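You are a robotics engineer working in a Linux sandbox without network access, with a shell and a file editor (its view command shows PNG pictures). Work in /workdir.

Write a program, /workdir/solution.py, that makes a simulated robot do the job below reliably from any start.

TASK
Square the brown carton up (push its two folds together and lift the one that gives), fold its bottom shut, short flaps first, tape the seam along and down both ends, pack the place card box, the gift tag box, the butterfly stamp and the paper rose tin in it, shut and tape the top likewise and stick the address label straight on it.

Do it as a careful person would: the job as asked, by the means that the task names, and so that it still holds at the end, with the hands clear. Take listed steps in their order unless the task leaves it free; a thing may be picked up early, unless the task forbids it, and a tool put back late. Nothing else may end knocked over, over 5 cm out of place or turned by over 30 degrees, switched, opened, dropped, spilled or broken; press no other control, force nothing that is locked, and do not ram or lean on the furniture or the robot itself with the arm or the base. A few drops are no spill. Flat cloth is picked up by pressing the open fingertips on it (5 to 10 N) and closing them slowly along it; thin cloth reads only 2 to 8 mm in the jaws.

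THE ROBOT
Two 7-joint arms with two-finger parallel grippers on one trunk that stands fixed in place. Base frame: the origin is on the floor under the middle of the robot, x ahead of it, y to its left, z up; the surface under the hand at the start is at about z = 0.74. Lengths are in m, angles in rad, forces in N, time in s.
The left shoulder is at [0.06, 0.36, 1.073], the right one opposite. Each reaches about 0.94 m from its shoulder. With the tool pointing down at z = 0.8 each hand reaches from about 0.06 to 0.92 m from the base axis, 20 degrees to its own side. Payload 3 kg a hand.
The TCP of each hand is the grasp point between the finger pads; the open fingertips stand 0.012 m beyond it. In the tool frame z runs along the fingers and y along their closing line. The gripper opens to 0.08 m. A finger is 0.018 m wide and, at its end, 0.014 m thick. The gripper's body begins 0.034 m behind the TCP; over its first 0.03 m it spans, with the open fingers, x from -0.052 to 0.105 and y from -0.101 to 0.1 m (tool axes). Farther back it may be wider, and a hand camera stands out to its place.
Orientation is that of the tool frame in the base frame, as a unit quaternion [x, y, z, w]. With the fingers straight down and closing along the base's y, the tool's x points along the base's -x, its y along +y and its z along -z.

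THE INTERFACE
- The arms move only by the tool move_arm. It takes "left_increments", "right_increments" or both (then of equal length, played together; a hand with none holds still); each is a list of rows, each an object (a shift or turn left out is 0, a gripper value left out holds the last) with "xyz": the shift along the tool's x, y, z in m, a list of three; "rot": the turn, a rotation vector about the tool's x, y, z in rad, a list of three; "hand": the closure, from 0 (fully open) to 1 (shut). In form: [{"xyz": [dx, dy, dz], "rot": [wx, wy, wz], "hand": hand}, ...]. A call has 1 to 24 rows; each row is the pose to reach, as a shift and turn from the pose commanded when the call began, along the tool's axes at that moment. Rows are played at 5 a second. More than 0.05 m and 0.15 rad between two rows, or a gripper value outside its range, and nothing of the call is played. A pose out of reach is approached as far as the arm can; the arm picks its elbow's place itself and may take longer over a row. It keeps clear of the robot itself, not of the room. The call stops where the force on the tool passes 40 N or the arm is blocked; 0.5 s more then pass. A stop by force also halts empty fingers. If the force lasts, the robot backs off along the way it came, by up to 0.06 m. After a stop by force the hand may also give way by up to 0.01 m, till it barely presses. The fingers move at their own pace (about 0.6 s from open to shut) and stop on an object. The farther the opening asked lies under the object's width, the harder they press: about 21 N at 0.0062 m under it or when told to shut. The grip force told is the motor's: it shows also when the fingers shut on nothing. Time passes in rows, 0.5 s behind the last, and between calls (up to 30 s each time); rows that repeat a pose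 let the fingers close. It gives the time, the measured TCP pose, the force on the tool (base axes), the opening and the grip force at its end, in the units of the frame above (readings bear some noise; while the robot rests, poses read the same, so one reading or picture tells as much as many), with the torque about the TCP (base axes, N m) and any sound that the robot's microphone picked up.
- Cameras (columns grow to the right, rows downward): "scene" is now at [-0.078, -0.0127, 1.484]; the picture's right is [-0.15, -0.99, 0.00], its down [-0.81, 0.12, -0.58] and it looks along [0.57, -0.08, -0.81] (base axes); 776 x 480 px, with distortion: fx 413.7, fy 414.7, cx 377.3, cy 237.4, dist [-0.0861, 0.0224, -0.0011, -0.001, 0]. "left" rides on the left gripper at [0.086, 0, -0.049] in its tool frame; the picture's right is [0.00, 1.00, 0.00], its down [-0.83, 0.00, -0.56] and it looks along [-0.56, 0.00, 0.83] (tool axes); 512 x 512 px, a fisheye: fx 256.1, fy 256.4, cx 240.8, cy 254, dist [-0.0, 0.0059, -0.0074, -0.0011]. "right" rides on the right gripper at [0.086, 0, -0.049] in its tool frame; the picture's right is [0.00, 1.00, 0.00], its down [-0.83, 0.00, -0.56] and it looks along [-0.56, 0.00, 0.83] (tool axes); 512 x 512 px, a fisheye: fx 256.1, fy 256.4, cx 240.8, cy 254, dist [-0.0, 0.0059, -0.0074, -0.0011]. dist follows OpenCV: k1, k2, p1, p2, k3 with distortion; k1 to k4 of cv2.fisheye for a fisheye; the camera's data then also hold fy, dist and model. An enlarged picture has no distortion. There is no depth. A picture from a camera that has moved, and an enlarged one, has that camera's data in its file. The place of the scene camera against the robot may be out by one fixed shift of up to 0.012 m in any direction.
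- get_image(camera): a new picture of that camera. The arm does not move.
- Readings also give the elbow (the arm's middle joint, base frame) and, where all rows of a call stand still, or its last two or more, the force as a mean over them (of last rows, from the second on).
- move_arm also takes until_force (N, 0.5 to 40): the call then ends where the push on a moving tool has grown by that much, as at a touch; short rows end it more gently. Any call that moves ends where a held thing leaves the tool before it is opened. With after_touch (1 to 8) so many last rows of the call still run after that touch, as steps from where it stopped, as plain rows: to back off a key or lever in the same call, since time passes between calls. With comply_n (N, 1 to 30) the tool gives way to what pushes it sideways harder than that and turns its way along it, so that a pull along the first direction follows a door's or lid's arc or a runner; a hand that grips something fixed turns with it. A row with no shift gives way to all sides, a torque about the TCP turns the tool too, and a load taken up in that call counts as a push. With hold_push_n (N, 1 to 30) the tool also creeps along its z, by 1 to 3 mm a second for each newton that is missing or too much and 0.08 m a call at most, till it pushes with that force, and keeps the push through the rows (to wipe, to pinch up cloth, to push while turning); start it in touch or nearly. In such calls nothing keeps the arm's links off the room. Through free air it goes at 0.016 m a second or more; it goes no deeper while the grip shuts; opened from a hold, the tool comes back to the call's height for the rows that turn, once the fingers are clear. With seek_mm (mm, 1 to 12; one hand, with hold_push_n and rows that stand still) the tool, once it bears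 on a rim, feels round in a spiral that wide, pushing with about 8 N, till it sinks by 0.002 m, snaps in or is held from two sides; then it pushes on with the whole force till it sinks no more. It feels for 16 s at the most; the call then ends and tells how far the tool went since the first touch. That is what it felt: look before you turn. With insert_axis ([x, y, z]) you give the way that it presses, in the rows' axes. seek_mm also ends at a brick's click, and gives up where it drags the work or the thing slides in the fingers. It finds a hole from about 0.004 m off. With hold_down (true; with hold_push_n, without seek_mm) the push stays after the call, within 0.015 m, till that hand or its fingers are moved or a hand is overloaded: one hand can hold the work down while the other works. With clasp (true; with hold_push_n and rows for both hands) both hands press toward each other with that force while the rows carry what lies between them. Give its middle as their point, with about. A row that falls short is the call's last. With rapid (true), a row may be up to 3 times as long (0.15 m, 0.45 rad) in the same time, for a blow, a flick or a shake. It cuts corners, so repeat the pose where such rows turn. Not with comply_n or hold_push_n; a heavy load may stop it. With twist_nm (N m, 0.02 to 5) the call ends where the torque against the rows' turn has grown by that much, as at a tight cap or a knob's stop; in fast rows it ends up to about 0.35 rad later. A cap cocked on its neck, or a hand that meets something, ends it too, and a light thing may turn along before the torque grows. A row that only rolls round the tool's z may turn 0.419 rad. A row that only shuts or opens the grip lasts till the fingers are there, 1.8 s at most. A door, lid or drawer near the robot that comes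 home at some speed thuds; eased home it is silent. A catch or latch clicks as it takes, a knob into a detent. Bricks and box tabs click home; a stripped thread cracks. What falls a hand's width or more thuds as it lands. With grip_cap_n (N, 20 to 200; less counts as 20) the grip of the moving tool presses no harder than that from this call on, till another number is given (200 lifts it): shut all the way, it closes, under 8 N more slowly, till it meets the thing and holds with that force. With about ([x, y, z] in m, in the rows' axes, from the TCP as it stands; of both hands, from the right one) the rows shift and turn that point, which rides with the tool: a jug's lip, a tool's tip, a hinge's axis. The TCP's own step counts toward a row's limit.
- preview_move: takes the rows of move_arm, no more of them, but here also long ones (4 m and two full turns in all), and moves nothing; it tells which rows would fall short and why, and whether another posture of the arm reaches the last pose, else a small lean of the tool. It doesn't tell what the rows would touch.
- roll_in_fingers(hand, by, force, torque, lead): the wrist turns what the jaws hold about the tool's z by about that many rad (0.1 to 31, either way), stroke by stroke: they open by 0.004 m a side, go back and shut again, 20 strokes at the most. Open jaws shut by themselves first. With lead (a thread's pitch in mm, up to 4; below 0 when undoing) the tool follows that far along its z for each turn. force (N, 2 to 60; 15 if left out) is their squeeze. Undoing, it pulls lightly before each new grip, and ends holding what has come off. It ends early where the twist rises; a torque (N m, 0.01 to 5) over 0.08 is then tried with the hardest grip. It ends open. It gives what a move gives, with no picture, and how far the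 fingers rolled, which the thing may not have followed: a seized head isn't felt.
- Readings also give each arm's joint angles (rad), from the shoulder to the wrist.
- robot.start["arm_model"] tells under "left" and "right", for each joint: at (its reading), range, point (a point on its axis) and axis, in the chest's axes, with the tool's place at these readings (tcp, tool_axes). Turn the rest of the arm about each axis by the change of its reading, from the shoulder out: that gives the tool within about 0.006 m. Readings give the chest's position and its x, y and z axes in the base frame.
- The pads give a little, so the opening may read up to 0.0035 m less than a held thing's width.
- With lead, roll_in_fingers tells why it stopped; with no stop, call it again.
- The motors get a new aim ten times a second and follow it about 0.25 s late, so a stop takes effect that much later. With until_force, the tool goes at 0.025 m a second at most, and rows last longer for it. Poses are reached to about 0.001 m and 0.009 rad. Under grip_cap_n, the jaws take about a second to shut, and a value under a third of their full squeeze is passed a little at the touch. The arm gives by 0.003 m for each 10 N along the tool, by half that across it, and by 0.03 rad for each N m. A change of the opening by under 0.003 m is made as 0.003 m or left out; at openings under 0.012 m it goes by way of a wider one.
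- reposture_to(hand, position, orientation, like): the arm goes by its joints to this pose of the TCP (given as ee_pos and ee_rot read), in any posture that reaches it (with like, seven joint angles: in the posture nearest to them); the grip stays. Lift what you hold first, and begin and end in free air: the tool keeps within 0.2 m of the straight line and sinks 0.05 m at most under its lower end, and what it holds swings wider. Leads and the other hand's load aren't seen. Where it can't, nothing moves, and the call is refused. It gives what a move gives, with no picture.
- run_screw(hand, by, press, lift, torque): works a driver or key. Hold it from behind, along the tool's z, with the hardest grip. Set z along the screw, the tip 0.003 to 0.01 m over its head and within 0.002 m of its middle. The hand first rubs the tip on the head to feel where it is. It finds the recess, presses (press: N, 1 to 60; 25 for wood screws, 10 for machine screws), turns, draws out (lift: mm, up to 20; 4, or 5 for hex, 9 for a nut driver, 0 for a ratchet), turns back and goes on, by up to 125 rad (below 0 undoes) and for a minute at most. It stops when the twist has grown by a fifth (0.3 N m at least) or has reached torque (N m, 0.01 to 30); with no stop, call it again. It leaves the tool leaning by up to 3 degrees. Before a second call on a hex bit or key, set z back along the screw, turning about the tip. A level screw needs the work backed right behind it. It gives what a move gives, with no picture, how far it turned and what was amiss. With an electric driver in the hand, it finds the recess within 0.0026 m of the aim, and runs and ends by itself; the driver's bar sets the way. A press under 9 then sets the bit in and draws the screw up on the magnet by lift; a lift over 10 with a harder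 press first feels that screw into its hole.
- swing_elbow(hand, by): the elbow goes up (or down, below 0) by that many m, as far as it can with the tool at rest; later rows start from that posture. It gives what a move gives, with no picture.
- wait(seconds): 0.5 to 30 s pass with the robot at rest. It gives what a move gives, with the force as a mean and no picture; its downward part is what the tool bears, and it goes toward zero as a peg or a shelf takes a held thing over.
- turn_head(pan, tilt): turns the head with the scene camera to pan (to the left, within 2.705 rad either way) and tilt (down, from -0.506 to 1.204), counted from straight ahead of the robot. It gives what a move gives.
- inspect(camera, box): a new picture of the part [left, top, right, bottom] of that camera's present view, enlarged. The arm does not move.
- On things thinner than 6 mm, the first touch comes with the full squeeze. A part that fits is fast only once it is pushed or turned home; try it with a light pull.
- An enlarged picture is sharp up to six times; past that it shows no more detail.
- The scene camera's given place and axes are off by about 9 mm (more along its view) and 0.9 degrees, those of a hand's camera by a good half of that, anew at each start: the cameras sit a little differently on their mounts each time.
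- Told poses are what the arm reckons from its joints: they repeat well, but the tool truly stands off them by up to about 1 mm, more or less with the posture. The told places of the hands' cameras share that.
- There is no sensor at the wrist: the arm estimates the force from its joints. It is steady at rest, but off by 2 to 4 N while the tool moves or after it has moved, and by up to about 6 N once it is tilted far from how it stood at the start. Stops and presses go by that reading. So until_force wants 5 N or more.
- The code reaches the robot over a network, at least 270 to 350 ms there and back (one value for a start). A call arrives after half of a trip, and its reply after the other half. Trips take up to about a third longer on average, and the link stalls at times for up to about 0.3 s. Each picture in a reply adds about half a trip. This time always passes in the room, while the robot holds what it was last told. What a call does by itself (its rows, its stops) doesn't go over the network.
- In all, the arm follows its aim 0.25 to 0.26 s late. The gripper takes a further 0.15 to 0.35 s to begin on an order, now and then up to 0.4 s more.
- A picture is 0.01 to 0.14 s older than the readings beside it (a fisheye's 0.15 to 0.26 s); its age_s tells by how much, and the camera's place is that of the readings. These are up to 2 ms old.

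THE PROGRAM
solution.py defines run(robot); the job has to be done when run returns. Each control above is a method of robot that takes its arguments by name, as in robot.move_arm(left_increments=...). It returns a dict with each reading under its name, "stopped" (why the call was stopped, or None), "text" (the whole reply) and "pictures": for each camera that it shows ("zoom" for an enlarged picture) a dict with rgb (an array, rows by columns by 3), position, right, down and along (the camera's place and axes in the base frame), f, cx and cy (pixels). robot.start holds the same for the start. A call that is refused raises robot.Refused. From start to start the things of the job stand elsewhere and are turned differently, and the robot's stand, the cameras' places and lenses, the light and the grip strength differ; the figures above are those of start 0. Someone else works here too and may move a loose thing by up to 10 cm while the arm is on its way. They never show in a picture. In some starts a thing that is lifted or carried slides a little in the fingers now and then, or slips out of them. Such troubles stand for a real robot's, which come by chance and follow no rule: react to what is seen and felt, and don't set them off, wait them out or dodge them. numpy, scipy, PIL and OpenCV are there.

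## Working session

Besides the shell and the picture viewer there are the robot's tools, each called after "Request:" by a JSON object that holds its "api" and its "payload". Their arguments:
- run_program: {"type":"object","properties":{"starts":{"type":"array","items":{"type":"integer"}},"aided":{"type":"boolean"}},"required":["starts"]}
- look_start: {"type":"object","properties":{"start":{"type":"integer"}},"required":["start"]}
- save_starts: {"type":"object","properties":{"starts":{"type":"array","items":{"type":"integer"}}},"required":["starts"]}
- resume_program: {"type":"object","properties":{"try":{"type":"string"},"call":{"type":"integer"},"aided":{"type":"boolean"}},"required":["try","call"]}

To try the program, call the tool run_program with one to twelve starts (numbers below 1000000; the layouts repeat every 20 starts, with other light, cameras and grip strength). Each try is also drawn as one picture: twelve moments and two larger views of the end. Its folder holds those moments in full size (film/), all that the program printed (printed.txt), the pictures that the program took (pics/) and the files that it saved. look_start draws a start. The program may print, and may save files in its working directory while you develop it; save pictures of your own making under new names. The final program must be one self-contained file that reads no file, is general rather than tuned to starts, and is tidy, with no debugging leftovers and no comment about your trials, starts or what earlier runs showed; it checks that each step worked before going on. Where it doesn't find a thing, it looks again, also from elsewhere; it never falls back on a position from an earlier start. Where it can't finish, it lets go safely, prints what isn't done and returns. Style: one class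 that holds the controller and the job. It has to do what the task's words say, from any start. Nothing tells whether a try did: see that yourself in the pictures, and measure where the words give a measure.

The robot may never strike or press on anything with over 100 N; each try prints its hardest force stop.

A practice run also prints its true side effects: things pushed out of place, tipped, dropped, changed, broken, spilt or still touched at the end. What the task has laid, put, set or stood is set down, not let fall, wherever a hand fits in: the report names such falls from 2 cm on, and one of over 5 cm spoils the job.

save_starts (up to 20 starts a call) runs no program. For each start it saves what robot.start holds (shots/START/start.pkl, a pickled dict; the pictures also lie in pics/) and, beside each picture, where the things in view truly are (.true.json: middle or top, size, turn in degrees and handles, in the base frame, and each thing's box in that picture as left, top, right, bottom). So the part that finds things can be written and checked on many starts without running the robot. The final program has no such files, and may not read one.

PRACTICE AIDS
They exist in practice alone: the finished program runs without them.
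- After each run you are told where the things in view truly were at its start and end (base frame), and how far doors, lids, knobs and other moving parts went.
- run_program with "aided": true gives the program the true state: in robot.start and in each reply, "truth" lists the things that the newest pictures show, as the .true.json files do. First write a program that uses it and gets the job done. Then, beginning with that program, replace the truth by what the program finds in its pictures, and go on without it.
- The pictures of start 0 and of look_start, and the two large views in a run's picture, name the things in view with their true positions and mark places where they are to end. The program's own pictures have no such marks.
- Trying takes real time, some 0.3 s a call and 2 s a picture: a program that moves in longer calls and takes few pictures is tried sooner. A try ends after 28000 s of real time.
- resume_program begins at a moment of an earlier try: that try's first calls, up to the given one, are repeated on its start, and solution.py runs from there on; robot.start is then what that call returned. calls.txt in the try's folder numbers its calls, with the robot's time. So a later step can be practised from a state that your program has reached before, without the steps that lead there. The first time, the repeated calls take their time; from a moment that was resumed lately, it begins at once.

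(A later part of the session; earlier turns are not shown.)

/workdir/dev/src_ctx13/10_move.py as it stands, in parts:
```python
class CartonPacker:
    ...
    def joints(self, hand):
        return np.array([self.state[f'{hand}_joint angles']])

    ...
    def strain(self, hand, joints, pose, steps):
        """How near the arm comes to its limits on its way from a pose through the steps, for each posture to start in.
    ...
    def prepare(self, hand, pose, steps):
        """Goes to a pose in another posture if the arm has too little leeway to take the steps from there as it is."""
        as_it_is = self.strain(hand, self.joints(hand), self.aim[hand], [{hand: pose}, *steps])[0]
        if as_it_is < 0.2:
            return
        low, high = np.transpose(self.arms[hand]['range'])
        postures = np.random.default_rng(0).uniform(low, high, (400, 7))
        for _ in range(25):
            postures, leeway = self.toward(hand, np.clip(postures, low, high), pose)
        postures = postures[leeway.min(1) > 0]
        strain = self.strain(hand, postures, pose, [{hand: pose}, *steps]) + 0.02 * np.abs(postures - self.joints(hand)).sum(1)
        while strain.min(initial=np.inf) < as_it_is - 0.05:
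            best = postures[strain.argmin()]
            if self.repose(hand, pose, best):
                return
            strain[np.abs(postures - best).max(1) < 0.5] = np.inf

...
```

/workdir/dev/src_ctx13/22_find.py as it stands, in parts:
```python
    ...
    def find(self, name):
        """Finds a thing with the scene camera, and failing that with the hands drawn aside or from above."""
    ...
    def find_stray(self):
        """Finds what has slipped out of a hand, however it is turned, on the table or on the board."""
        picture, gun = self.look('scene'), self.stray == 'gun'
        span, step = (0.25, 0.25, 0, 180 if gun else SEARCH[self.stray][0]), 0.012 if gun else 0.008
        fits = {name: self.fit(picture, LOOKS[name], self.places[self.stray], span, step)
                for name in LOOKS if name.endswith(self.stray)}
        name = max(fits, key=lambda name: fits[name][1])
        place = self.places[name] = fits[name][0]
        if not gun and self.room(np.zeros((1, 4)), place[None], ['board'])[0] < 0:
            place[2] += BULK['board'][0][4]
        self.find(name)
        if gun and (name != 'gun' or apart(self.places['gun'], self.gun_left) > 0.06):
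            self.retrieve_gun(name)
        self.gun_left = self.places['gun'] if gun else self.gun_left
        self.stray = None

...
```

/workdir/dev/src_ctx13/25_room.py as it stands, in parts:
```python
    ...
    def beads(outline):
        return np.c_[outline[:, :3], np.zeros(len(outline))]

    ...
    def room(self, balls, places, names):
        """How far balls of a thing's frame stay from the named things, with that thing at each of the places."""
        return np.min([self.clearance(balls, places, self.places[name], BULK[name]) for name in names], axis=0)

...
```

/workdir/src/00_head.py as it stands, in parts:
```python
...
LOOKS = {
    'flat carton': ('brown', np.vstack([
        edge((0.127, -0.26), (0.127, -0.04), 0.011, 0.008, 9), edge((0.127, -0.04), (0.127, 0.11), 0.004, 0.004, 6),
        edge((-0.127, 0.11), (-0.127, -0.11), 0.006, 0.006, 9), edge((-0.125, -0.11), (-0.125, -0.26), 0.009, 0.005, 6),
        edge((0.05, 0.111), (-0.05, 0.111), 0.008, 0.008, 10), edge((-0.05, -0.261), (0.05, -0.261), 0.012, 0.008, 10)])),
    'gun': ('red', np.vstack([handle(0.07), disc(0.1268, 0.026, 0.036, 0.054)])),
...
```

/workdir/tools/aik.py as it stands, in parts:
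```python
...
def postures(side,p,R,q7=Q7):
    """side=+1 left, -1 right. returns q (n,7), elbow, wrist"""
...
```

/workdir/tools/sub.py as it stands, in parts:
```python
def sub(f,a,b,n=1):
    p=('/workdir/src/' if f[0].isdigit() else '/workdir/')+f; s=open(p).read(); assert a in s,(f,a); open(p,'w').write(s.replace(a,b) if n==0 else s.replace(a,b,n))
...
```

View /tmp/m.png

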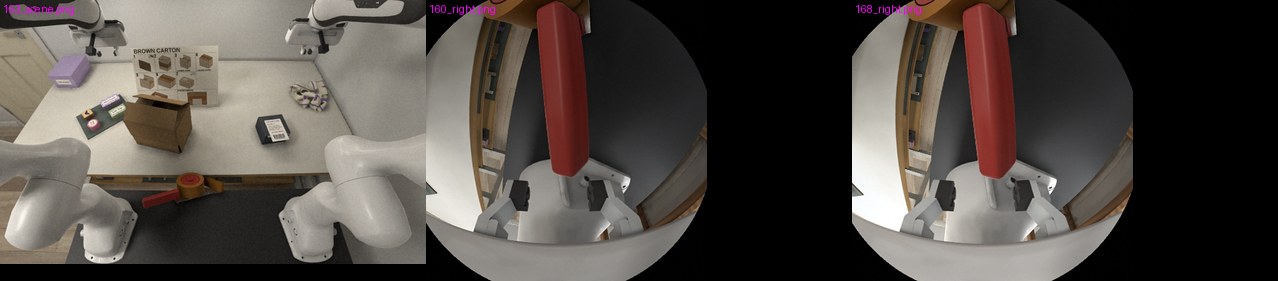

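```bash
cd /workdir; for f in runs/0[6-8]*/log.txt; do grep -H -B3 "slipped out" $f | grep -v "TROUBLE left\|TROUBLE right" | grep "TROUBLE at\|slipped" | sed 's/runs\///; s/log.txt.//' | cut -c1-170; done | head -60; cat src/60_pack.py
```

```text
079_start21/TROUBLE at call 306 t 713 ['<lambda>:1291', 'pack:1202', 'approach:801', 'hover:792', 'rise:364', 'move:303', 'check_loads:320']
079_start21/Trouble: the butterfly stamp slipped out of the left hand.
079_start24/TROUBLE at call 447 t 1024 ['<lambda>:1172', 'tape_half:1164', 'stroke:1132', 'take_gun:1084', 'move:303', 'check_loads:320']
079_start24/Trouble: the gun slipped out of the right hand.
079_start30/TROUBLE at call 111 t 270 ['<lambda>:1171', 'tape_half:1164', 'stroke:1132', 'take_gun:1084', 'move:303', 'check_loads:320']
079_start30/Trouble: the gun slipped out of the right hand.
080_start31/TROUBLE at call 112 t 258 ['<lambda>:1177', 'tape_half:1170', 'stroke:1138', 'take_gun:1089', 'shift:324', 'move:304', 'check_loads:321']
080_start31/Trouble: the gun slipped out of the right hand.
080_start33/TROUBLE at call 478 t 1041 ['<lambda>:1178', 'tape_half:1170', 'stroke:1147', 'roll:1135', 'move:304', 'check_loads:321']
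080_start33/Trouble: the gun slipped out of the right hand.
080_start35/TROUBLE at call 327 t 685 ['<lambda>:1308', 'pack:1208', 'approach:807', 'hover:798', 'rise:365', 'move:304', 'check_loads:321']
080_start35/Trouble: the butterfly stamp slipped out of the left hand.
081_start42/TROUBLE at call 116 t 287 ['<lambda>:1250', 'tape_half:1243', 'stroke:1211', 'take_gun:1163', 'move:311', 'check_loads:328']
081_start42/Trouble: the gun slipped out of the right hand.
083_start99/TROUBLE at call 209 t 498 ['<lambda>:1295', 'tape_half:1286', 'stroke:1255', 'take_gun:1208', 'move:324', 'check_loads:341']
083_start99/Trouble: the gun slipped out of the right hand.
088_start42/FAILED at call 99 RuntimeError('the gun slipped out of the right hand') ['EXTRA:1709', 'find_stray:633', 'retrieve_gun:1269', 'move:332', 'check_loads:349']

    # ------------------------------------------------------------------ the goods

    def grasps(self, name, cartons):
        """The ways round in which a thing can be gripped, and their merits with the open carton at each of the places.

        What counts is room for the hand, reach, and little turning on the way to the carton."""
        (length, width, _), place, steps, merits = GOODS[name], self.places[name], [], []
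        for yaw in range(0, 360, 180 if length > width else 90 if SEARCH[name][0] else 15):
            steps.append(placed(np.array([0, 0, 0, yaw]), self.at_goods(name)))
            step = placed(place, steps[-1])
            hand = self.swept([step, backed(step, 0.04)])
            room = np.minimum(self.room_left('open carton', cartons, hand), self.room(hand, np.zeros((1, 4)), ['leaflet']))
            stretch = max(np.linalg.norm(wrist('left', step['left'])) - 0.76, 0)
            merits.append(np.minimum(room, 0.02) - abs(wrap(place[3] + yaw - 165)) / 20000 - stretch)
        return steps, np.array(merits)

    def best_grasp(self, name):
        steps, merits = self.grasps(name, self.places['carton'][None])
        return steps[merits.argmax()]

    def set_down(self, step):
        """Lowers what the left hand carries until it stands, at about this step, and lets go."""
        self.move(shifted(step, 0.012 * Z), pace=0.015)
        self.move(shifted(step, -0.002 * Z), pace=0.002, until_force=6)
        self.grip('left', GOODS[self.held.pop('left')][1] + 0.012)
        self.shift(['left'], 0.03 * Z, pace=0.01)
        self.rise(['left'])

    def pack(self, name):
        width, (_, _, x, z) = GOODS[name][1], STOWAGE[name]
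        if not any(self.grasp(name, self.best_grasp(name), width) for _ in range(6)):
            raise RuntimeError(f'the {name} could not be gripped')
        self.held['left'] = name
        self.shift(['left'], 0.04 * Z, pace=0.01)
        stowed = placed(np.array([x, 0, z, 180]), self.at_goods(name))
        self.set_down(placed(self.approach('carton', stowed, 0.2 - z, None), stowed))
        del self.places[name]

    def put_back(self, name):
        place, step = self.places[name], self.best_grasp(name)
        self.hover(place, step, 0.06, None)
        self.set_down(placed(place, step))
```

```bash
cd /workdir; cat > /tmp/e.py <<'EOF'
exec(open('/workdir/tools/sub.py').read())
sub('10_move.py','''        strain = self.strain(hand, postures, pose, [{hand: pose}, *steps]) + 0.02 * np.abs(postures - self.joints(hand)).sum(1)
''','''        strain = (self.strain(hand, postures, pose, [{hand: pose}, *steps])
                  + 0.02 * np.abs(postures - self.joints(hand)).sum(1) + 0.15 * (postures[:, 1] < 0))
''')
sub('22_find.py','''        self.find(name)
        if gun and (''','''        if self.room(self.beads(LOOKS[name][1]), self.find(name)[None], ['table edge'])[0] < -0.15:
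            raise RuntimeError(f'the {name} has fallen off the table')
        if gun and (''')
EOF
python3 /tmp/e.py; python3 tools/build.py 0 14; cat tools/brief.sh
```

```text
#!/bin/bash
# brief.sh n [pattern]: short view of the troubles in the last n runs
for d in $(ls -d /workdir/runs/* | tail -${1:-1}); do echo "## $(basename $d)"; cat $d/log.txt | grep -E "${2:-FAIL|TROUBLE|Trouble in|STOP|LABEL|ELBOW|MOVED|see .* False}" | grep -v "TROUBLE left .0.6.*1.08\|TROUBLE left .0.599.*1.08\|TROUBLE right . *0.6 *-0.4" | sed "s/  */ /g; s/'//g; s/<lambda>:*[0-9]*, //g; s/<genexpr>:*[0-9]*, //g; s/; the commanded pose[^[]*/ /" | cut -c1-170 | head -${3:-24}; done
```

Request:
{"api": "run_program", "payload": {"starts": [100,101,102,103,104,105,106,107,108,109], "aided": true}}

```text
start 100: the program ran to its end; ended at 926 s after 436 calls; force stops 0; side effects: none; picture: runs/091_start100/film.png
truly, at the start (base frame, m): brown carton middle [0.365, 0.015, 0.742], turned -88.0 degrees; place card box middle [0.489, 0.374, 0.762], turned -8.0 degrees; brown carton inside top [0.32, 0.013, 0.818], turned -88.0 degrees; gift tag box middle [0.582, 0.364, 0.76], turned -8.0 degrees; butterfly stamp middle [0.471, 0.243, 0.759], turned -3.0 degrees; paper rose tin middle [0.564, 0.23, 0.762], turned -8.0 degrees; address label middle [0.439, -0.511, 0.815], turned -108.0 degrees; carton leaflet middle [0.714, -0.14, 0.873], turned -89.0 degrees; order board middle [0.527, 0.306, 0.743], turned -8.0 degrees; brown carton back top flap middle [0.458, -0.133, 0.751], turned to 0.0 degrees (shut 90.0, open 0.0); brown carton front top flap middle [0.453, 0.017, 0.742], turned to 0.0 degrees (shut 90.0, open 0.0); red parcel tape gun middle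 [0.403, -0.317, 0.769], turned 3.0 degrees; brown carton left top flap middle [0.448, 0.052, 0.748], turned to 0.0 degrees (shut 90.0, open 0.0); brown carton back wall middle [0.369, -0.135, 0.751], turned to 178.0 degrees (shut 90.0, open 0.0); brown carton left wall middle [0.363, 0.05, 0.748], turned to 2.0 degrees (shut 90.0, open 0.0)
truly, at the end (base frame, m): brown carton middle [0.35, 0.045, 0.792], turned 74.0 degrees; paper rose tin middle [0.436, 0.025, 0.819], turned -24.0 degrees; address label middle [0.439, -0.511, 0.815], turned -108.0 degrees; label feeder middle [0.464, -0.519, 0.777], turned -108.0 degrees; order board middle [0.527, 0.306, 0.743], turned -8.0 degrees; carton leaflet middle [0.721, -0.137, 0.873], turned -87.0 degrees; brown carton right top flap middle [0.446, 0.098, 0.838], turned to 92.4 degrees (shut 90.0, open 0.0); brown carton right wall middle [0.455, 0.135, 0.792], turned to 87.5 degrees (shut 90.0, open 0.0)
truly, parts that move: brown carton back top flap turns from 90 (shut) to 0 (open) degrees: 0 at the start, -87.6 to 90.4 on the way, 53.3 at the end; brown carton front top flap turns from 90 (shut) to 0 (open) degrees: 0 at the start, -86.8 to 90.3 on the way, 53.3 at the end; brown carton left top flap turns from 90 (shut) to 0 (open) degrees: 0 at the start, 0 to 166.5 on the way, 88.8 at the end; brown carton back wall turns from 90 (shut) to 0 (open) degrees: 178 at the start, 45.1 to 178 on the way, 92.5 at the end; brown carton left wall turns from 90 (shut) to 0 (open) degrees: 2 at the start, 2 to 134.9 on the way, 87.5 at the end; brown carton right top flap turns from 90 (shut) to 0 (open) degrees: -0 at the start, -0 to 172 on the way, 92.4 at the end; brown carton right wall turns from 90 (shut) to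 0 (open) degrees: 2 at the start, 2 to 134.9 on the way, 87.5 at the end; brown carton right bottom flap turns from 90 (shut) to 0 (open) degrees: -0 at the start, -0 to 164.8 on the way, 89.7 at the end

start 101: the program ran to its end; ended at 1228 s after 539 calls; force stops 0; side effects: none; picture: runs/091_start101/film.png
truly, at the start (base frame, m): brown carton middle [0.48, 0.11, 0.742], turned -83.0 degrees; place card box middle [0.428, 0.484, 0.762], turned 32.0 degrees; brown carton inside top [0.436, 0.104, 0.818], turned -83.0 degrees; gift tag box middle [0.506, 0.536, 0.76], turned 32.0 degrees; butterfly stamp middle [0.497, 0.372, 0.759], turned 37.0 degrees; paper rose tin middle [0.577, 0.421, 0.762], turned 32.0 degrees; address label middle [0.504, -0.39, 0.815], turned -130.0 degrees; brown carton back top flap middle [0.587, -0.028, 0.751], turned to 0.0 degrees (shut 90.0, open 0.0); brown carton back wall middle [0.499, -0.039, 0.751], turned to 178.0 degrees (shut 90.0, open 0.0); carton leaflet middle [0.797, 0.001, 0.873], turned -103.0 degrees; brown carton front top flap middle [0.568, 0.121, 0.742], turned to 0.0 degrees (shut 90.0, open 0.0); order board middle [0.5, 0.456, 0.743], turned 32.0 degrees; brown carton back bottom flap middle [0.411, -0.05, 0.751], turned to 0.0 degrees (shut 90.0, open 0.0); brown carton left top flap middle [0.56, 0.155, 0.748], turned to 0.0 degrees (shut 90.0, open 0.0); red parcel tape gun middle [0.475, -0.22, 0.769], turned 0.0 degrees; brown carton left wall middle [0.476, 0.145, 0.748], turned to 2.0 degrees (shut 90.0, open 0.0)
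truly, at the end (base frame, m): brown carton middle [0.57, 0.12, 0.792], turned -108.0 degrees; paper rose tin middle [0.482, 0.143, 0.819], turned -151.0 degrees; address label middle [0.53, 0.13, 0.845], turned -18.0 degrees; label feeder middle [0.524, -0.406, 0.777], turned -130.0 degrees; brown carton left top flap middle [0.519, 0.211, 0.839], turned to 90.3 degrees (shut 90.0, open 0.0); brown carton left wall middle [0.529, 0.247, 0.792], turned to 88.1 degrees (shut 90.0, open 0.0); order board middle [0.5, 0.456, 0.743], turned 32.0 degrees; brown carton front top flap middle [0.534, 0.131, 0.843], turned to 90.3 degrees (shut 90.0, open 0.0); red parcel tape gun middle [0.481, -0.226, 0.769], turned 0.0 degrees; brown carton back top flap middle [0.458, 0.15, 0.843], turned to 90.1 degrees (shut 90.0, open 0.0); brown carton back wall middle [0.422, 0.161, 0.793], turned to 91.9 degrees (shut 90.0, open 0.0); brown carton right top flap middle [0.473, 0.071, 0.838], turned to 91.1 degrees (shut 90.0, open 0.0); brown carton front bottom flap middle [0.533, 0.131, 0.742], turned to 90.0 degrees (shut 90.0, open 0.0); brown carton back bottom flap middle [0.458, 0.15, 0.742], turned to 89.9 degrees (shut 90.0, open 0.0)
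truly, parts that move: brown carton back top flap turns from 90 (shut) to 0 (open) degrees: 0 at the start, -86.4 to 90.4 on the way, 90.1 at the end; brown carton back wall turns from 90 (shut) to 0 (open) degrees: 178 at the start, 45.6 to 178 on the way, 91.9 at the end; brown carton front top flap turns from 90 (shut) to 0 (open) degrees: 0 at the start, -86.7 to 90.3 on the way, 90.3 at the end; brown carton back bottom flap turns from 90 (shut) to 0 (open) degrees: 0 at the start, 0 to 90.3 on the way, 89.9 at the end; brown carton left top flap turns from 90 (shut) to 0 (open) degrees: 0 at the start, 0 to 169.2 on the way, 90.3 at the end; brown carton left wall turns from 90 (shut) to 0 (open) degrees: 2 at the start, 2 to 134.4 on the way, 88.1 at the end; brown carton right bottom flap turns from 90 (shut) to 0 (open) degrees: -0 at the start, -0 to 161.3 on the way, 89.7 at the end; brown carton right top flap turns from 90 (shut) to 0 (open) degrees: -0 at the start, -0 to 170.7 on the way, 91.1 at the end

start 102: the program ran to its end; ended at 1259 s after 555 calls; force stops 0; side effects: none; picture: runs/091_start102/film.png
truly, at the start (base frame, m): brown carton middle [0.574, 0.091, 0.742], turned -74.0 degrees; place card box middle [0.564, 0.461, 0.762], turned -24.0 degrees; brown carton inside top [0.531, 0.078, 0.818], turned -74.0 degrees; gift tag box middle [0.652, 0.426, 0.76], turned -24.0 degrees; butterfly stamp middle [0.511, 0.341, 0.759], turned -19.0 degrees; paper rose tin middle [0.597, 0.303, 0.762], turned -24.0 degrees; address label middle [0.543, -0.468, 0.815], turned -89.0 degrees; brown carton back bottom flap middle [0.53, -0.078, 0.751], turned to 0.0 degrees (shut 90.0, open 0.0); brown carton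 back wall middle [0.616, -0.053, 0.751], turned to 178.0 degrees (shut 90.0, open 0.0); red parcel tape gun middle [0.572, -0.292, 0.769], turned -2.0 degrees; brown carton back top flap middle [0.701, -0.029, 0.751], turned to 0.0 degrees (shut 90.0, open 0.0); brown carton front bottom flap middle [0.489, 0.066, 0.742], turned to 0.0 degrees (shut 90.0, open 0.0); brown carton left bottom flap middle [0.483, 0.101, 0.748], turned to 0.0 degrees (shut 90.0, open 0.0); brown carton left wall middle [0.565, 0.124, 0.748], turned to 2.0 degrees (shut 90.0, open 0.0); carton leaflet middle [0.875, -0.064, 0.873], turned -80.0 degrees; brown carton front top flap middle [0.66, 0.115, 0.742], turned to 0.0 degrees (shut 90.0, open 0.0)
truly, at the end (base frame, m): brown carton middle [0.621, 0.06, 0.792], turned -108.0 degrees; paper rose tin middle [0.531, 0.084, 0.819], turned 161.0 degrees; address label middle [0.584, 0.066, 0.845], turned -19.0 degrees; label feeder middle [0.567, -0.468, 0.777], turned -89.0 degrees; order board middle [0.582, 0.386, 0.743], turned -24.0 degrees; red parcel tape gun middle [0.585, -0.268, 0.769], turned 6.0 degrees; brown carton left top flap middle [0.571, 0.15, 0.839], turned to 89.9 degrees (shut 90.0, open 0.0); brown carton left wall middle [0.581, 0.187, 0.792], turned to 87.5 degrees (shut 90.0, open 0.0); brown carton back top flap middle [0.509, 0.09, 0.843], turned to 90.1 degrees (shut 90.0, open 0.0); brown carton front top flap middle [0.584, 0.072, 0.843], turned to 90.2 degrees (shut 90.0, open 0.0); brown carton back wall middle [0.473, 0.101, 0.792], turned to 92.5 degrees (shut 90.0, open 0.0)
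truly, parts that move: brown carton back bottom flap turns from 90 (shut) to 0 (open) degrees: 0 at the start, 0 to 90.3 on the way, 90 at the end; brown carton back wall turns from 90 (shut) to 0 (open) degrees: 178 at the start, 45.5 to 178 on the way, 92.5 at the end; brown carton back top flap turns from 90 (shut) to 0 (open) degrees: 0 at the start, -86.2 to 90.3 on the way, 90.1 at the end; brown carton front bottom flap turns from 90 (shut) to 0 (open) degrees: 0 at the start, 0 to 90.3 on the way, 90 at the end; brown carton left bottom flap turns from 90 (shut) to 0 (open) degrees: 0 at the start, 0 to 165.1 on the way, 89.7 at the end; brown carton left wall turns from 90 (shut) to 0 (open) degrees: 2 at the start, 2 to 134.5 on the way, 87.5 at the end; brown carton front top flap turns from 90 (shut) to 0 (open) degrees: 0 at the start, -86 to 90.3 on the way, 90.2 at the end; brown carton left top flap turns from 90 (shut) to 0 (open) degrees: 0 at the start, 0 to 165.2 on the way, 89.9 at the end

start 103: the program ran to its end; ended at 1249 s after 575 calls; force stops 0; side effects: none; picture: runs/091_start103/film.png
truly, at the start (base frame, m): brown carton middle [0.606, 0.066, 0.742], turned -86.0 degrees; place card box middle [0.649, 0.363, 0.762], turned 68.0 degrees; brown carton inside top [0.562, 0.063, 0.818], turned -86.0 degrees; gift tag box middle [0.681, 0.451, 0.76], turned 68.0 degrees; butterfly stamp middle [0.771, 0.313, 0.759], turned 73.0 degrees; paper rose tin middle [0.806, 0.401, 0.762], turned 68.0 degrees; address label middle [0.58, -0.53, 0.815], turned -54.0 degrees; brown carton back bottom flap middle [0.528, -0.089, 0.751], turned to 0.0 degrees (shut 90.0, open 0.0); brown carton back wall middle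 [0.616, -0.083, 0.751], turned to 178.0 degrees (shut 90.0, open 0.0); brown carton front bottom flap middle [0.518, 0.06, 0.742], turned to 0.0 degrees (shut 90.0, open 0.0); brown carton left bottom flap middle [0.519, 0.095, 0.748], turned to 0.0 degrees (shut 90.0, open 0.0); brown carton left wall middle [0.604, 0.101, 0.748], turned to 2.0 degrees (shut 90.0, open 0.0); order board middle [0.724, 0.383, 0.743], turned 68.0 degrees; brown carton back top flap middle [0.705, -0.078, 0.751], turned to 0.0 degrees (shut 90.0, open 0.0); brown carton front top flap middle [0.695, 0.072, 0.742], turned to 0.0 degrees (shut 90.0, open 0.0); brown carton left top flap middle [0.689, 0.107, 0.748], turned to 0.0 degrees (shut 90.0, open 0.0)
truly, at the end (base frame, m): brown carton middle [0.638, 0.033, 0.792], turned -109.0 degrees; paper rose tin middle [0.546, 0.058, 0.819], turned -41.0 degrees; address label middle [0.596, 0.046, 0.845], turned -18.0 degrees; label feeder middle [0.601, -0.514, 0.777], turned -54.0 degrees; red parcel tape gun middle [0.64, -0.319, 0.769], turned 1.0 degrees; order board middle [0.724, 0.383, 0.743], turned 68.0 degrees; brown carton left top flap middle [0.589, 0.123, 0.839], turned to 90.0 degrees (shut 90.0, open 0.0); brown carton left wall middle [0.599, 0.16, 0.792], turned to 87.5 degrees (shut 90.0, open 0.0); brown carton back top flap middle [0.526, 0.063, 0.843], turned to 90.1 degrees (shut 90.0, open 0.0); brown carton front top flap middle [0.601, 0.045, 0.843], turned to 90.3 degrees (shut 90.0, open 0.0); brown carton back wall middle [0.49, 0.075, 0.792], turned to 92.5 degrees (shut 90.0, open 0.0)
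truly, parts that move: brown carton back bottom flap turns from 90 (shut) to 0 (open) degrees: 0 at the start, 0 to 90.3 on the way, 90 at the end; brown carton back wall turns from 90 (shut) to 0 (open) degrees: 178 at the start, 46.2 to 178 on the way, 92.5 at the end; brown carton front bottom flap turns from 90 (shut) to 0 (open) degrees: 0 at the start, 0 to 90.3 on the way, 90 at the end; brown carton left bottom flap turns from 90 (shut) to 0 (open) degrees: 0 at the start, 0 to 172 on the way, 89.7 at the end; brown carton left wall turns from 90 (shut) to 0 (open) degrees: 2 at the start, 2 to 133.8 on the way, 87.5 at the end; brown carton back top flap turns from 90 (shut) to 0 (open) degrees: 0 at the start, -86.2 to 90.3 on the way, 90.1 at the end; brown carton front top flap turns from 90 (shut) to 0 (open) degrees: 0 at the start, -87 to 90.3 on the way, 90.3 at the end; brown carton left top flap turns from 90 (shut) to 0 (open) degrees: 0 at the start, 0 to 166.1 on the way, 90 at the end

start 104: the program ran to its end; ended at 1285 s after 577 calls; force stops 1, the hardest at 40 N; side effects: none; picture: runs/091_start104/film.png
truly, at the start (base frame, m): brown carton middle [0.508, 0.092, 0.742], turned -71.0 degrees; place card box middle [0.559, 0.461, 0.762], turned 29.0 degrees; brown carton inside top [0.465, 0.077, 0.818], turned -71.0 degrees; gift tag box middle [0.64, 0.509, 0.76], turned 29.0 degrees; butterfly stamp middle [0.623, 0.346, 0.759], turned 34.0 degrees; paper rose tin middle [0.706, 0.391, 0.762], turned 29.0 degrees; address label middle [0.627, -0.475, 0.815], turned -59.0 degrees; brown carton back wall middle [0.556, -0.05, 0.751], turned to 178.0 degrees (shut 90.0, open 0.0); brown carton back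 top flap middle [0.64, -0.021, 0.751], turned to 0.0 degrees (shut 90.0, open 0.0); brown carton back bottom flap middle [0.472, -0.079, 0.751], turned to 0.0 degrees (shut 90.0, open 0.0); order board middle [0.631, 0.43, 0.743], turned 29.0 degrees; red parcel tape gun middle [0.582, -0.285, 0.769], turned 5.0 degrees; carton leaflet middle [0.897, -0.073, 0.873], turned -79.0 degrees; brown carton front top flap middle [0.592, 0.12, 0.742], turned to 0.0 degrees (shut 90.0, open 0.0); brown carton left wall middle [0.496, 0.125, 0.748], turned to 2.0 degrees (shut 90.0, open 0.0); brown carton front bottom flap middle [0.424, 0.063, 0.742], turned to 0.0 degrees (shut 90.0, open 0.0)
truly, at the end (base frame, m): brown carton middle [0.595, 0.078, 0.792], turned -107.0 degrees; paper rose tin middle [0.505, 0.104, 0.821], turned -154.0 degrees; address label middle [0.562, 0.098, 0.845], turned -16.0 degrees; label feeder middle [0.65, -0.462, 0.777], turned -59.0 degrees; red parcel tape gun middle [0.595, -0.297, 0.769], turned 4.0 degrees; brown carton left top flap middle [0.544, 0.169, 0.839], turned to 90.0 degrees (shut 90.0, open 0.0); order board middle [0.631, 0.43, 0.743], turned 29.0 degrees; brown carton left wall middle [0.554, 0.206, 0.792], turned to 88.2 degrees (shut 90.0, open 0.0); brown carton front top flap middle [0.558, 0.09, 0.843], turned to 90.3 degrees (shut 90.0, open 0.0); brown carton back top flap middle [0.483, 0.108, 0.843], turned to 90.1 degrees (shut 90.0, open 0.0); brown carton back wall middle [0.447, 0.12, 0.792], turned to 91.8 degrees (shut 90.0, open 0.0)
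truly, parts that move: brown carton back wall turns from 90 (shut) to 0 (open) degrees: 178 at the start, 45.5 to 178 on the way, 91.8 at the end; brown carton back top flap turns from 90 (shut) to 0 (open) degrees: 0 at the start, -87.7 to 90.4 on the way, 90.1 at the end; brown carton back bottom flap turns from 90 (shut) to 0 (open) degrees: 0 at the start, -1.5 to 90.3 on the way, 90 at the end; brown carton front top flap turns from 90 (shut) to 0 (open) degrees: 0 at the start, -86.1 to 90.4 on the way, 90.3 at the end; brown carton left wall turns from 90 (shut) to 0 (open) degrees: 2 at the start, 2 to 134.5 on the way, 88.2 at the end; brown carton front bottom flap turns from 90 (shut) to 0 (open) degrees: 0 at the start, -1.4 to 90.3 on the way, 90 at the end; brown carton left top flap turns from 90 (shut) to 0 (open) degrees: 0 at the start, 0 to 164.2 on the way, 90 at the end; brown carton right bottom flap turns from 90 (shut) to 0 (open) degrees: -0 at the start, -0 to 162.7 on the way, 89.7 at the end

start 105: the program ran to its end; ended at 479 s after 196 calls; force stops 0; side effects: none; picture: runs/091_start105/film.png
truly, at the start (base frame, m): place card box middle [0.544, 0.446, 0.762], turned -170.0 degrees; brown carton inside top [0.449, 0.227, 0.818], turned -97.0 degrees; gift tag box middle [0.452, 0.427, 0.76], turned -170.0 degrees; butterfly stamp middle [0.522, 0.576, 0.759], turned -165.0 degrees; paper rose tin middle [0.429, 0.56, 0.762], turned -170.0 degrees; address label middle [0.433, -0.347, 0.815], turned -128.0 degrees; brown carton back bottom flap middle [0.387, 0.083, 0.751], turned to 0.0 degrees (shut 90.0, open 0.0); brown carton back wall middle [0.476, 0.073, 0.751], turned to 178.0 degrees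 (shut 90.0, open 0.0); brown carton left bottom flap middle [0.413, 0.267, 0.748], turned to 0.0 degrees (shut 90.0, open 0.0); order board middle [0.487, 0.499, 0.743], turned -170.0 degrees; brown carton back top flap middle [0.564, 0.062, 0.751], turned to 0.0 degrees (shut 90.0, open 0.0); brown carton front bottom flap middle [0.405, 0.232, 0.742], turned to 0.0 degrees (shut 90.0, open 0.0); brown carton left wall middle [0.498, 0.257, 0.748], turned to 2.0 degrees (shut 90.0, open 0.0); red parcel tape gun middle [0.504, -0.174, 0.769], turned 10.0 degrees; brown carton front top flap middle [0.582, 0.211, 0.742], turned to 0.0 degrees (shut 90.0, open 0.0); brown carton left top flap middle [0.582, 0.246, 0.748], turned to 0.0 degrees (shut 90.0, open 0.0)
truly, at the end (base frame, m): brown carton middle [0.453, 0.215, 0.866], turned -105.0 degrees; place card box middle [0.544, 0.446, 0.762], turned -170.0 degrees; brown carton inside top [0.527, 0.194, 0.911], turned -105.0 degrees; gift tag box middle [0.451, 0.427, 0.76], turned -171.0 degrees; butterfly stamp middle [0.522, 0.576, 0.759], turned -165.0 degrees; paper rose tin middle [0.429, 0.56, 0.762], turned -170.0 degrees; address label middle [0.433, -0.347, 0.815], turned -128.0 degrees; brown carton left bottom flap middle [0.545, 0.262, 0.913], turned to 90.0 degrees (shut 90.0, open 0.0); brown carton left wall middle [0.557, 0.299, 0.866], turned to 87.4 degrees (shut 90.0, open 0.0); brown carton front bottom flap middle [0.483, 0.207, 0.94], turned to 53.3 degrees (shut 90.0, open 0.0); brown carton back bottom flap middle [0.57, 0.176, 0.94], turned to 53.3 degrees (shut 90.0, open 0.0); brown carton back wall middle [0.6, 0.167, 0.866], turned to 92.6 degrees (shut 90.0, open 0.0); brown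 carton left top flap middle [0.557, 0.299, 0.782], turned to 0.0 degrees (shut 90.0, open 0.0); label feeder middle [0.454, -0.363, 0.777], turned -128.0 degrees; brown carton right bottom flap middle [0.508, 0.12, 0.913], turned to 90.0 degrees (shut 90.0, open 0.0); order board middle [0.487, 0.499, 0.743], turned -170.0 degrees
truly, parts that move: brown carton back bottom flap turns from 90 (shut) to 0 (open) degrees: 0 at the start, 0 to 90.3 on the way, 53.3 at the end; brown carton back wall turns from 90 (shut) to 0 (open) degrees: 178 at the start, 45.5 to 178 on the way, 92.6 at the end; brown carton left bottom flap turns from 90 (shut) to 0 (open) degrees: 0 at the start, 0 to 167.6 on the way, 90 at the end; brown carton back top flap turns from 90 (shut) to 0 (open) degrees: 0 at the start, 0 to 1.5 on the way, 0.9 at the end; brown carton front bottom flap turns from 90 (shut) to 0 (open) degrees: 0 at the start, 0 to 90.3 on the way, 53.3 at the end; brown carton left wall turns from 90 (shut) to 0 (open) degrees: 2 at the start, 2 to 134.5 on the way, 87.4 at the end; brown carton front top flap turns from 90 (shut) to 0 (open) degrees: 0 at the start, -0.4 to 1.1 on the way, 1 at the end; brown carton left top flap turns from 90 (shut) to 0 (open) degrees: 0 at the start, 0 to 0 on the way, 0 at the end

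start 106: the program ran to its end; ended at 1183 s after 557 calls; force stops 0; side effects: none; picture: runs/091_start106/film.png
truly, at the start (base frame, m): brown carton middle [0.59, 0.062, 0.742], turned -88.0 degrees; place card box middle [0.641, 0.423, 0.762], turned -14.0 degrees; brown carton inside top [0.545, 0.06, 0.818], turned -88.0 degrees; gift tag box middle [0.733, 0.404, 0.76], turned -14.0 degrees; butterfly stamp middle [0.61, 0.295, 0.759], turned -9.0 degrees; paper rose tin middle [0.701, 0.273, 0.762], turned -14.0 degrees; address label middle [0.587, -0.504, 0.815], turned -124.0 degrees; brown carton back bottom flap middle [0.505, -0.091, 0.751], turned to 0.0 degrees (shut 90.0, open 0.0); brown carton back wall middle [0.594, -0.088, 0.751], turned to 178.0 degrees (shut 90.0, open 0.0); brown carton front bottom flap middle [0.501, 0.059, 0.742], turned to 0.0 degrees (shut 90.0, open 0.0); brown carton left bottom flap middle [0.504, 0.094, 0.748], turned to 0.0 degrees (shut 90.0, open 0.0); brown carton left wall middle [0.589, 0.097, 0.748], turned to 2.0 degrees (shut 90.0, open 0.0); brown carton back top flap middle [0.683, -0.086, 0.751], turned to 0.0 degrees (shut 90.0, open 0.0); order board middle [0.672, 0.352, 0.743], turned -14.0 degrees; brown carton front top flap middle [0.679, 0.064, 0.742], turned to 0.0 degrees (shut 90.0, open 0.0); brown carton left top flap middle [0.674, 0.099, 0.748], turned to 0.0 degrees (shut 90.0, open 0.0)
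truly, at the end (base frame, m): brown carton middle [0.64, 0.021, 0.792], turned -108.0 degrees; paper rose tin middle [0.551, 0.044, 0.819], turned 163.0 degrees; address label middle [0.598, 0.027, 0.845], turned -18.0 degrees; red parcel tape gun middle [0.616, -0.334, 0.769], turned -4.0 degrees; label feeder middle [0.609, -0.519, 0.777], turned -124.0 degrees; order board middle [0.672, 0.352, 0.743], turned -14.0 degrees; brown carton left top flap middle [0.591, 0.111, 0.839], turned to 90.0 degrees (shut 90.0, open 0.0); brown carton left wall middle [0.601, 0.148, 0.792], turned to 87.5 degrees (shut 90.0, open 0.0); brown carton back top flap middle [0.528, 0.051, 0.843], turned to 90.1 degrees (shut 90.0, open 0.0); brown carton front top flap middle [0.604, 0.033, 0.843], turned to 90.3 degrees (shut 90.0, open 0.0); brown carton right wall middle [0.531, -0.064, 0.792], turned to 87.5 degrees (shut 90.0, open 0.0); brown carton right top flap middle [0.542, -0.028, 0.838], turned to 91.6 degrees (shut 90.0, open 0.0)
truly, parts that move: brown carton back bottom flap turns from 90 (shut) to 0 (open) degrees: 0 at the start, 0 to 90.3 on the way, 90 at the end; brown carton back wall turns from 90 (shut) to 0 (open) degrees: 178 at the start, 45.3 to 178 on the way, 92.5 at the end; brown carton front bottom flap turns from 90 (shut) to 0 (open) degrees: 0 at the start, 0 to 90.3 on the way, 90 at the end; brown carton left bottom flap turns from 90 (shut) to 0 (open) degrees: 0 at the start, 0 to 171.1 on the way, 89.7 at the end; brown carton left wall turns from 90 (shut) to 0 (open) degrees: 2 at the start, 2 to 134.7 on the way, 87.5 at the end; brown carton back top flap turns from 90 (shut) to 0 (open) degrees: 0 at the start, -86.8 to 90.4 on the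 way, 90.1 at the end; brown carton front top flap turns from 90 (shut) to 0 (open) degrees: 0 at the start, -86.9 to 90.3 on the way, 90.3 at the end; brown carton left top flap turns from 90 (shut) to 0 (open) degrees: 0 at the start, 0 to 165.4 on the way, 90 at the end

start 107: the program ran to its end; ended at 1219 s after 548 calls; force stops 0; side effects: none; picture: runs/091_start107/film.png
truly, at the start (base frame, m): brown carton middle [0.51, 0.07, 0.742], turned -90.0 degrees; place card box middle [0.523, 0.368, 0.762], turned 101.0 degrees; brown carton inside top [0.465, 0.07, 0.818], turned -90.0 degrees; gift tag box middle [0.502, 0.46, 0.76], turned 101.0 degrees; butterfly stamp middle [0.653, 0.394, 0.759], turned 106.0 degrees; paper rose tin middle [0.634, 0.486, 0.762], turned 101.0 degrees; address label middle [0.544, -0.435, 0.815], turned -90.0 degrees; order board middle [0.575, 0.426, 0.743], turned 101.0 degrees; brown carton back top flap middle [0.599, -0.08, 0.751], turned to 0.0 degrees (shut 90.0, open 0.0); carton leaflet middle [0.83, -0.02, 0.873], turned -90.0 degrees; brown carton back wall middle [0.51, -0.08, 0.751], turned to 178.0 degrees (shut 90.0, open 0.0); brown carton left wall middle [0.51, 0.105, 0.748], turned to 2.0 degrees (shut 90.0, open 0.0); brown carton left bottom flap middle [0.425, 0.105, 0.748], turned to 0.0 degrees (shut 90.0, open 0.0); red parcel tape gun middle [0.53, -0.289, 0.769], turned 0.0 degrees; brown carton left top flap middle [0.595, 0.105, 0.748], turned to 0.0 degrees (shut 90.0, open 0.0); brown carton front top flap middle [0.599, 0.07, 0.742], turned to 0.0 degrees (shut 90.0, open 0.0)
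truly, at the end (base frame, m): brown carton middle [0.626, 0.09, 0.792], turned -108.0 degrees; paper rose tin middle [0.534, 0.112, 0.819], turned -81.0 degrees; address label middle [0.589, 0.107, 0.845], turned -18.0 degrees; label feeder middle [0.571, -0.435, 0.777], turned -90.0 degrees; brown carton left top flap middle [0.576, 0.18, 0.839], turned to 90.0 degrees (shut 90.0, open 0.0); red parcel tape gun middle [0.524, -0.289, 0.769], turned -6.0 degrees; order board middle [0.575, 0.426, 0.743], turned 101.0 degrees; brown carton left wall middle [0.586, 0.217, 0.792], turned to 87.5 degrees (shut 90.0, open 0.0); brown carton back top flap middle [0.514, 0.119, 0.843], turned to 90.2 degrees (shut 90.0, open 0.0); brown carton front top flap middle [0.59, 0.102, 0.843], turned to 90.3 degrees (shut 90.0, open 0.0); brown carton back wall middle [0.478, 0.131, 0.792], turned to 92.5 degrees (shut 90.0, open 0.0); brown carton right top flap middle [0.528, 0.041, 0.838], turned to 91.9 degrees (shut 90.0, open 0.0); brown carton back bottom flap middle [0.514, 0.119, 0.742], turned to 90.0 degrees (shut 90.0, open 0.0)
truly, parts that move: brown carton back top flap turns from 90 (shut) to 0 (open) degrees: 0 at the start, -86.4 to 90.4 on the way, 90.2 at the end; brown carton back wall turns from 90 (shut) to 0 (open) degrees: 178 at the start, 45.9 to 178 on the way, 92.5 at the end; brown carton left wall turns from 90 (shut) to 0 (open) degrees: 2 at the start, 2 to 134.1 on the way, 87.5 at the end; brown carton left bottom flap turns from 90 (shut) to 0 (open) degrees: 0 at the start, 0 to 170.9 on the way, 89.7 at the end; brown carton left top flap turns from 90 (shut) to 0 (open) degrees: 0 at the start, 0 to 168.3 on the way, 90 at the end; brown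 carton front top flap turns from 90 (shut) to 0 (open) degrees: 0 at the start, -86.5 to 90.3 on the way, 90.3 at the end; brown carton back bottom flap turns from 90 (shut) to 0 (open) degrees: 0 at the start, -1.4 to 90.3 on the way, 90 at the end; brown carton right top flap turns from 90 (shut) to 0 (open) degrees: -0 at the start, -0 to 172 on the way, 91.9 at the end

start 108: the program ran to its end; ended at 1229 s after 542 calls; force stops 0; side effects: none; picture: runs/091_start108/film.png
truly, at the start (base frame, m): place card box middle [0.566, 0.493, 0.762], turned -17.0 degrees; brown carton inside top [0.545, 0.115, 0.818], turned -121.0 degrees; gift tag box middle [0.657, 0.468, 0.76], turned -17.0 degrees; butterfly stamp middle [0.528, 0.366, 0.759], turned -12.0 degrees; paper rose tin middle [0.618, 0.339, 0.762], turned -17.0 degrees; address label middle [0.521, -0.468, 0.815], turned -83.0 degrees; order board middle [0.593, 0.42, 0.743], turned -17.0 degrees; brown carton back bottom flap middle [0.43, 0.009, 0.751], turned to 0.0 degrees (shut 90.0, open 0.0); brown carton back wall middle [0.506, -0.037, 0.751], turned to 178.0 degrees (shut 90.0, open 0.0); brown carton left bottom flap middle [0.528, 0.166, 0.748], turned to 0.0 degrees (shut 90.0, open 0.0); brown carton back top flap middle [0.583, -0.082, 0.751], turned to 0.0 degrees (shut 90.0, open 0.0); brown carton front bottom flap middle [0.507, 0.138, 0.742], turned to 0.0 degrees (shut 90.0, open 0.0); brown carton left wall middle [0.601, 0.122, 0.748], turned to 2.0 degrees (shut 90.0, open 0.0); red parcel tape gun middle [0.567, -0.263, 0.769], turned 7.0 degrees; brown carton front top flap middle [0.66, 0.046, 0.742], turned to 0.0 degrees (shut 90.0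, open 0.0); brown carton left top flap middle [0.674, 0.079, 0.748], turned to 0.0 degrees (shut 90.0, open 0.0)
truly, at the end (base frame, m): brown carton middle [0.594, 0.064, 0.792], turned -107.0 degrees; paper rose tin middle [0.504, 0.086, 0.819], turned 161.0 degrees; address label middle [0.553, 0.072, 0.845], turned -17.0 degrees; label feeder middle [0.547, -0.465, 0.777], turned -83.0 degrees; order board middle [0.593, 0.42, 0.743], turned -17.0 degrees; red parcel tape gun middle [0.578, -0.267, 0.769], turned 8.0 degrees; brown carton left top flap middle [0.542, 0.153, 0.839], turned to 90.0 degrees (shut 90.0, open 0.0); brown carton left wall middle [0.552, 0.19, 0.792], turned to 87.5 degrees (shut 90.0, open 0.0); brown carton front top flap middle [0.557, 0.075, 0.843], turned to 90.3 degrees (shut 90.0, open 0.0); brown carton back top flap middle [0.482, 0.092, 0.843], turned to 90.1 degrees (shut 90.0, open 0.0); brown carton back wall middle [0.445, 0.103, 0.792], turned to 92.5 degrees (shut 90.0, open 0.0)
truly, parts that move: brown carton back bottom flap turns from 90 (shut) to 0 (open) degrees: 0 at the start, 0 to 90.3 on the way, 90 at the end; brown carton back wall turns from 90 (shut) to 0 (open) degrees: 178 at the start, 46.3 to 178 on the way, 92.5 at the end; brown carton left bottom flap turns from 90 (shut) to 0 (open) degrees: 0 at the start, 0 to 167 on the way, 89.7 at the end; brown carton back top flap turns from 90 (shut) to 0 (open) degrees: 0 at the start, -86.6 to 90.4 on the way, 90.1 at the end; brown carton front bottom flap turns from 90 (shut) to 0 (open) degrees: 0 at the start, -0.1 to 90.3 on the way, 90 at the end; brown carton left wall turns from 90 (shut) to 0 (open) degrees: 2 at the start, 2 to 133.7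 on the way, 87.5 at the end; brown carton front top flap turns from 90 (shut) to 0 (open) degrees: 0 at the start, -86.1 to 90.3 on the way, 90.3 at the end; brown carton left top flap turns from 90 (shut) to 0 (open) degrees: 0 at the start, 0 to 166.2 on the way, 90 at the end

start 109: the program ran to its end; ended at 1201 s after 547 calls; force stops 0; side effects: none; picture: runs/091_start109/film.png
truly, at the start (base frame, m): brown carton middle [0.539, 0.087, 0.742], turned -99.0 degrees; place card box middle [0.575, 0.316, 0.762], turned 173.0 degrees; brown carton inside top [0.495, 0.094, 0.818], turned -99.0 degrees; gift tag box middle [0.482, 0.324, 0.76], turned 173.0 degrees; butterfly stamp middle [0.591, 0.447, 0.759], turned 178.0 degrees; paper rose tin middle [0.498, 0.458, 0.762], turned 173.0 degrees; address label middle [0.521, -0.459, 0.815], turned -68.0 degrees; order board middle [0.536, 0.383, 0.743], turned 173.0 degrees; brown carton left bottom flap middle [0.461, 0.135, 0.748], turned to 0.0 degrees (shut 90.0, open 0.0); brown carton back top flap middle [0.603, -0.076, 0.751], turned to 0.0 degrees (shut 90.0, open 0.0); brown carton left wall middle [0.545, 0.121, 0.748], turned to 2.0 degrees (shut 90.0, open 0.0); brown carton front bottom flap middle [0.451, 0.101, 0.742], turned to 0.0 degrees (shut 90.0, open 0.0); carton leaflet middle [0.795, 0.106, 0.873], turned -99.0 degrees; brown carton back wall middle [0.515, -0.061, 0.751], turned to 178.0 degrees (shut 90.0, open 0.0); brown carton front top flap middle [0.627, 0.072, 0.742], turned to 0.0 degrees (shut 90.0, open 0.0); brown carton left top flap middle [0.629, 0.108, 0.748], turned to 0.0 degrees (shut 90.0, open 0.0)
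truly, at the end (base frame, m): brown carton middle [0.599, 0.075, 0.792], turned -107.0 degrees; paper rose tin middle [0.516, 0.096, 0.819], turned -9.0 degrees; address label middle [0.56, 0.085, 0.845], turned -16.0 degrees; label feeder middle [0.544, -0.449, 0.777], turned -68.0 degrees; brown carton left top flap middle [0.548, 0.165, 0.839], turned to 90.0 degrees (shut 90.0, open 0.0); red parcel tape gun middle [0.542, -0.272, 0.769], turned 5.0 degrees; order board middle [0.536, 0.383, 0.743], turned 173.0 degrees; brown carton left wall middle [0.558, 0.202, 0.792], turned to 87.7 degrees (shut 90.0, open 0.0); brown carton front top flap middle [0.563, 0.086, 0.843], turned to 90.3 degrees (shut 90.0, open 0.0); brown carton back top flap middle [0.487, 0.104, 0.843], turned to 90.1 degrees (shut 90.0, open 0.0); brown carton back wall middle [0.451, 0.115, 0.792], turned to 92.3 degrees (shut 90.0, open 0.0); carton leaflet middle [0.795, 0.106, 0.873], turned -99.0 degrees
truly, parts that move: brown carton left bottom flap turns from 90 (shut) to 0 (open) degrees: 0 at the start, 0 to 169.2 on the way, 89.7 at the end; brown carton back top flap turns from 90 (shut) to 0 (open) degrees: 0 at the start, -85.3 to 90.4 on the way, 90.1 at the end; brown carton left wall turns from 90 (shut) to 0 (open) degrees: 2 at the start, 2 to 134.3 on the way, 87.7 at the end; brown carton front bottom flap turns from 90 (shut) to 0 (open) degrees: 0 at the start, -1.5 to 90.3 on the way, 90 at the end; brown carton back wall turns from 90 (shut) to 0 (open) degrees: 178 at the start, 45.7 to 178 on the way, 92.3 at the end; brown carton front top flap turns from 90 (shut) to 0 (open) degrees: 0 at the start, -86.7 to 90.3 on the way, 90.3 at the end; brown carton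 left top flap turns from 90 (shut) to 0 (open) degrees: 0 at the start, 0 to 163 on the way, 90 at the end; brown carton back bottom flap turns from 90 (shut) to 0 (open) degrees: 0 at the start, -1.5 to 90.3 on the way, 90 at the end
```

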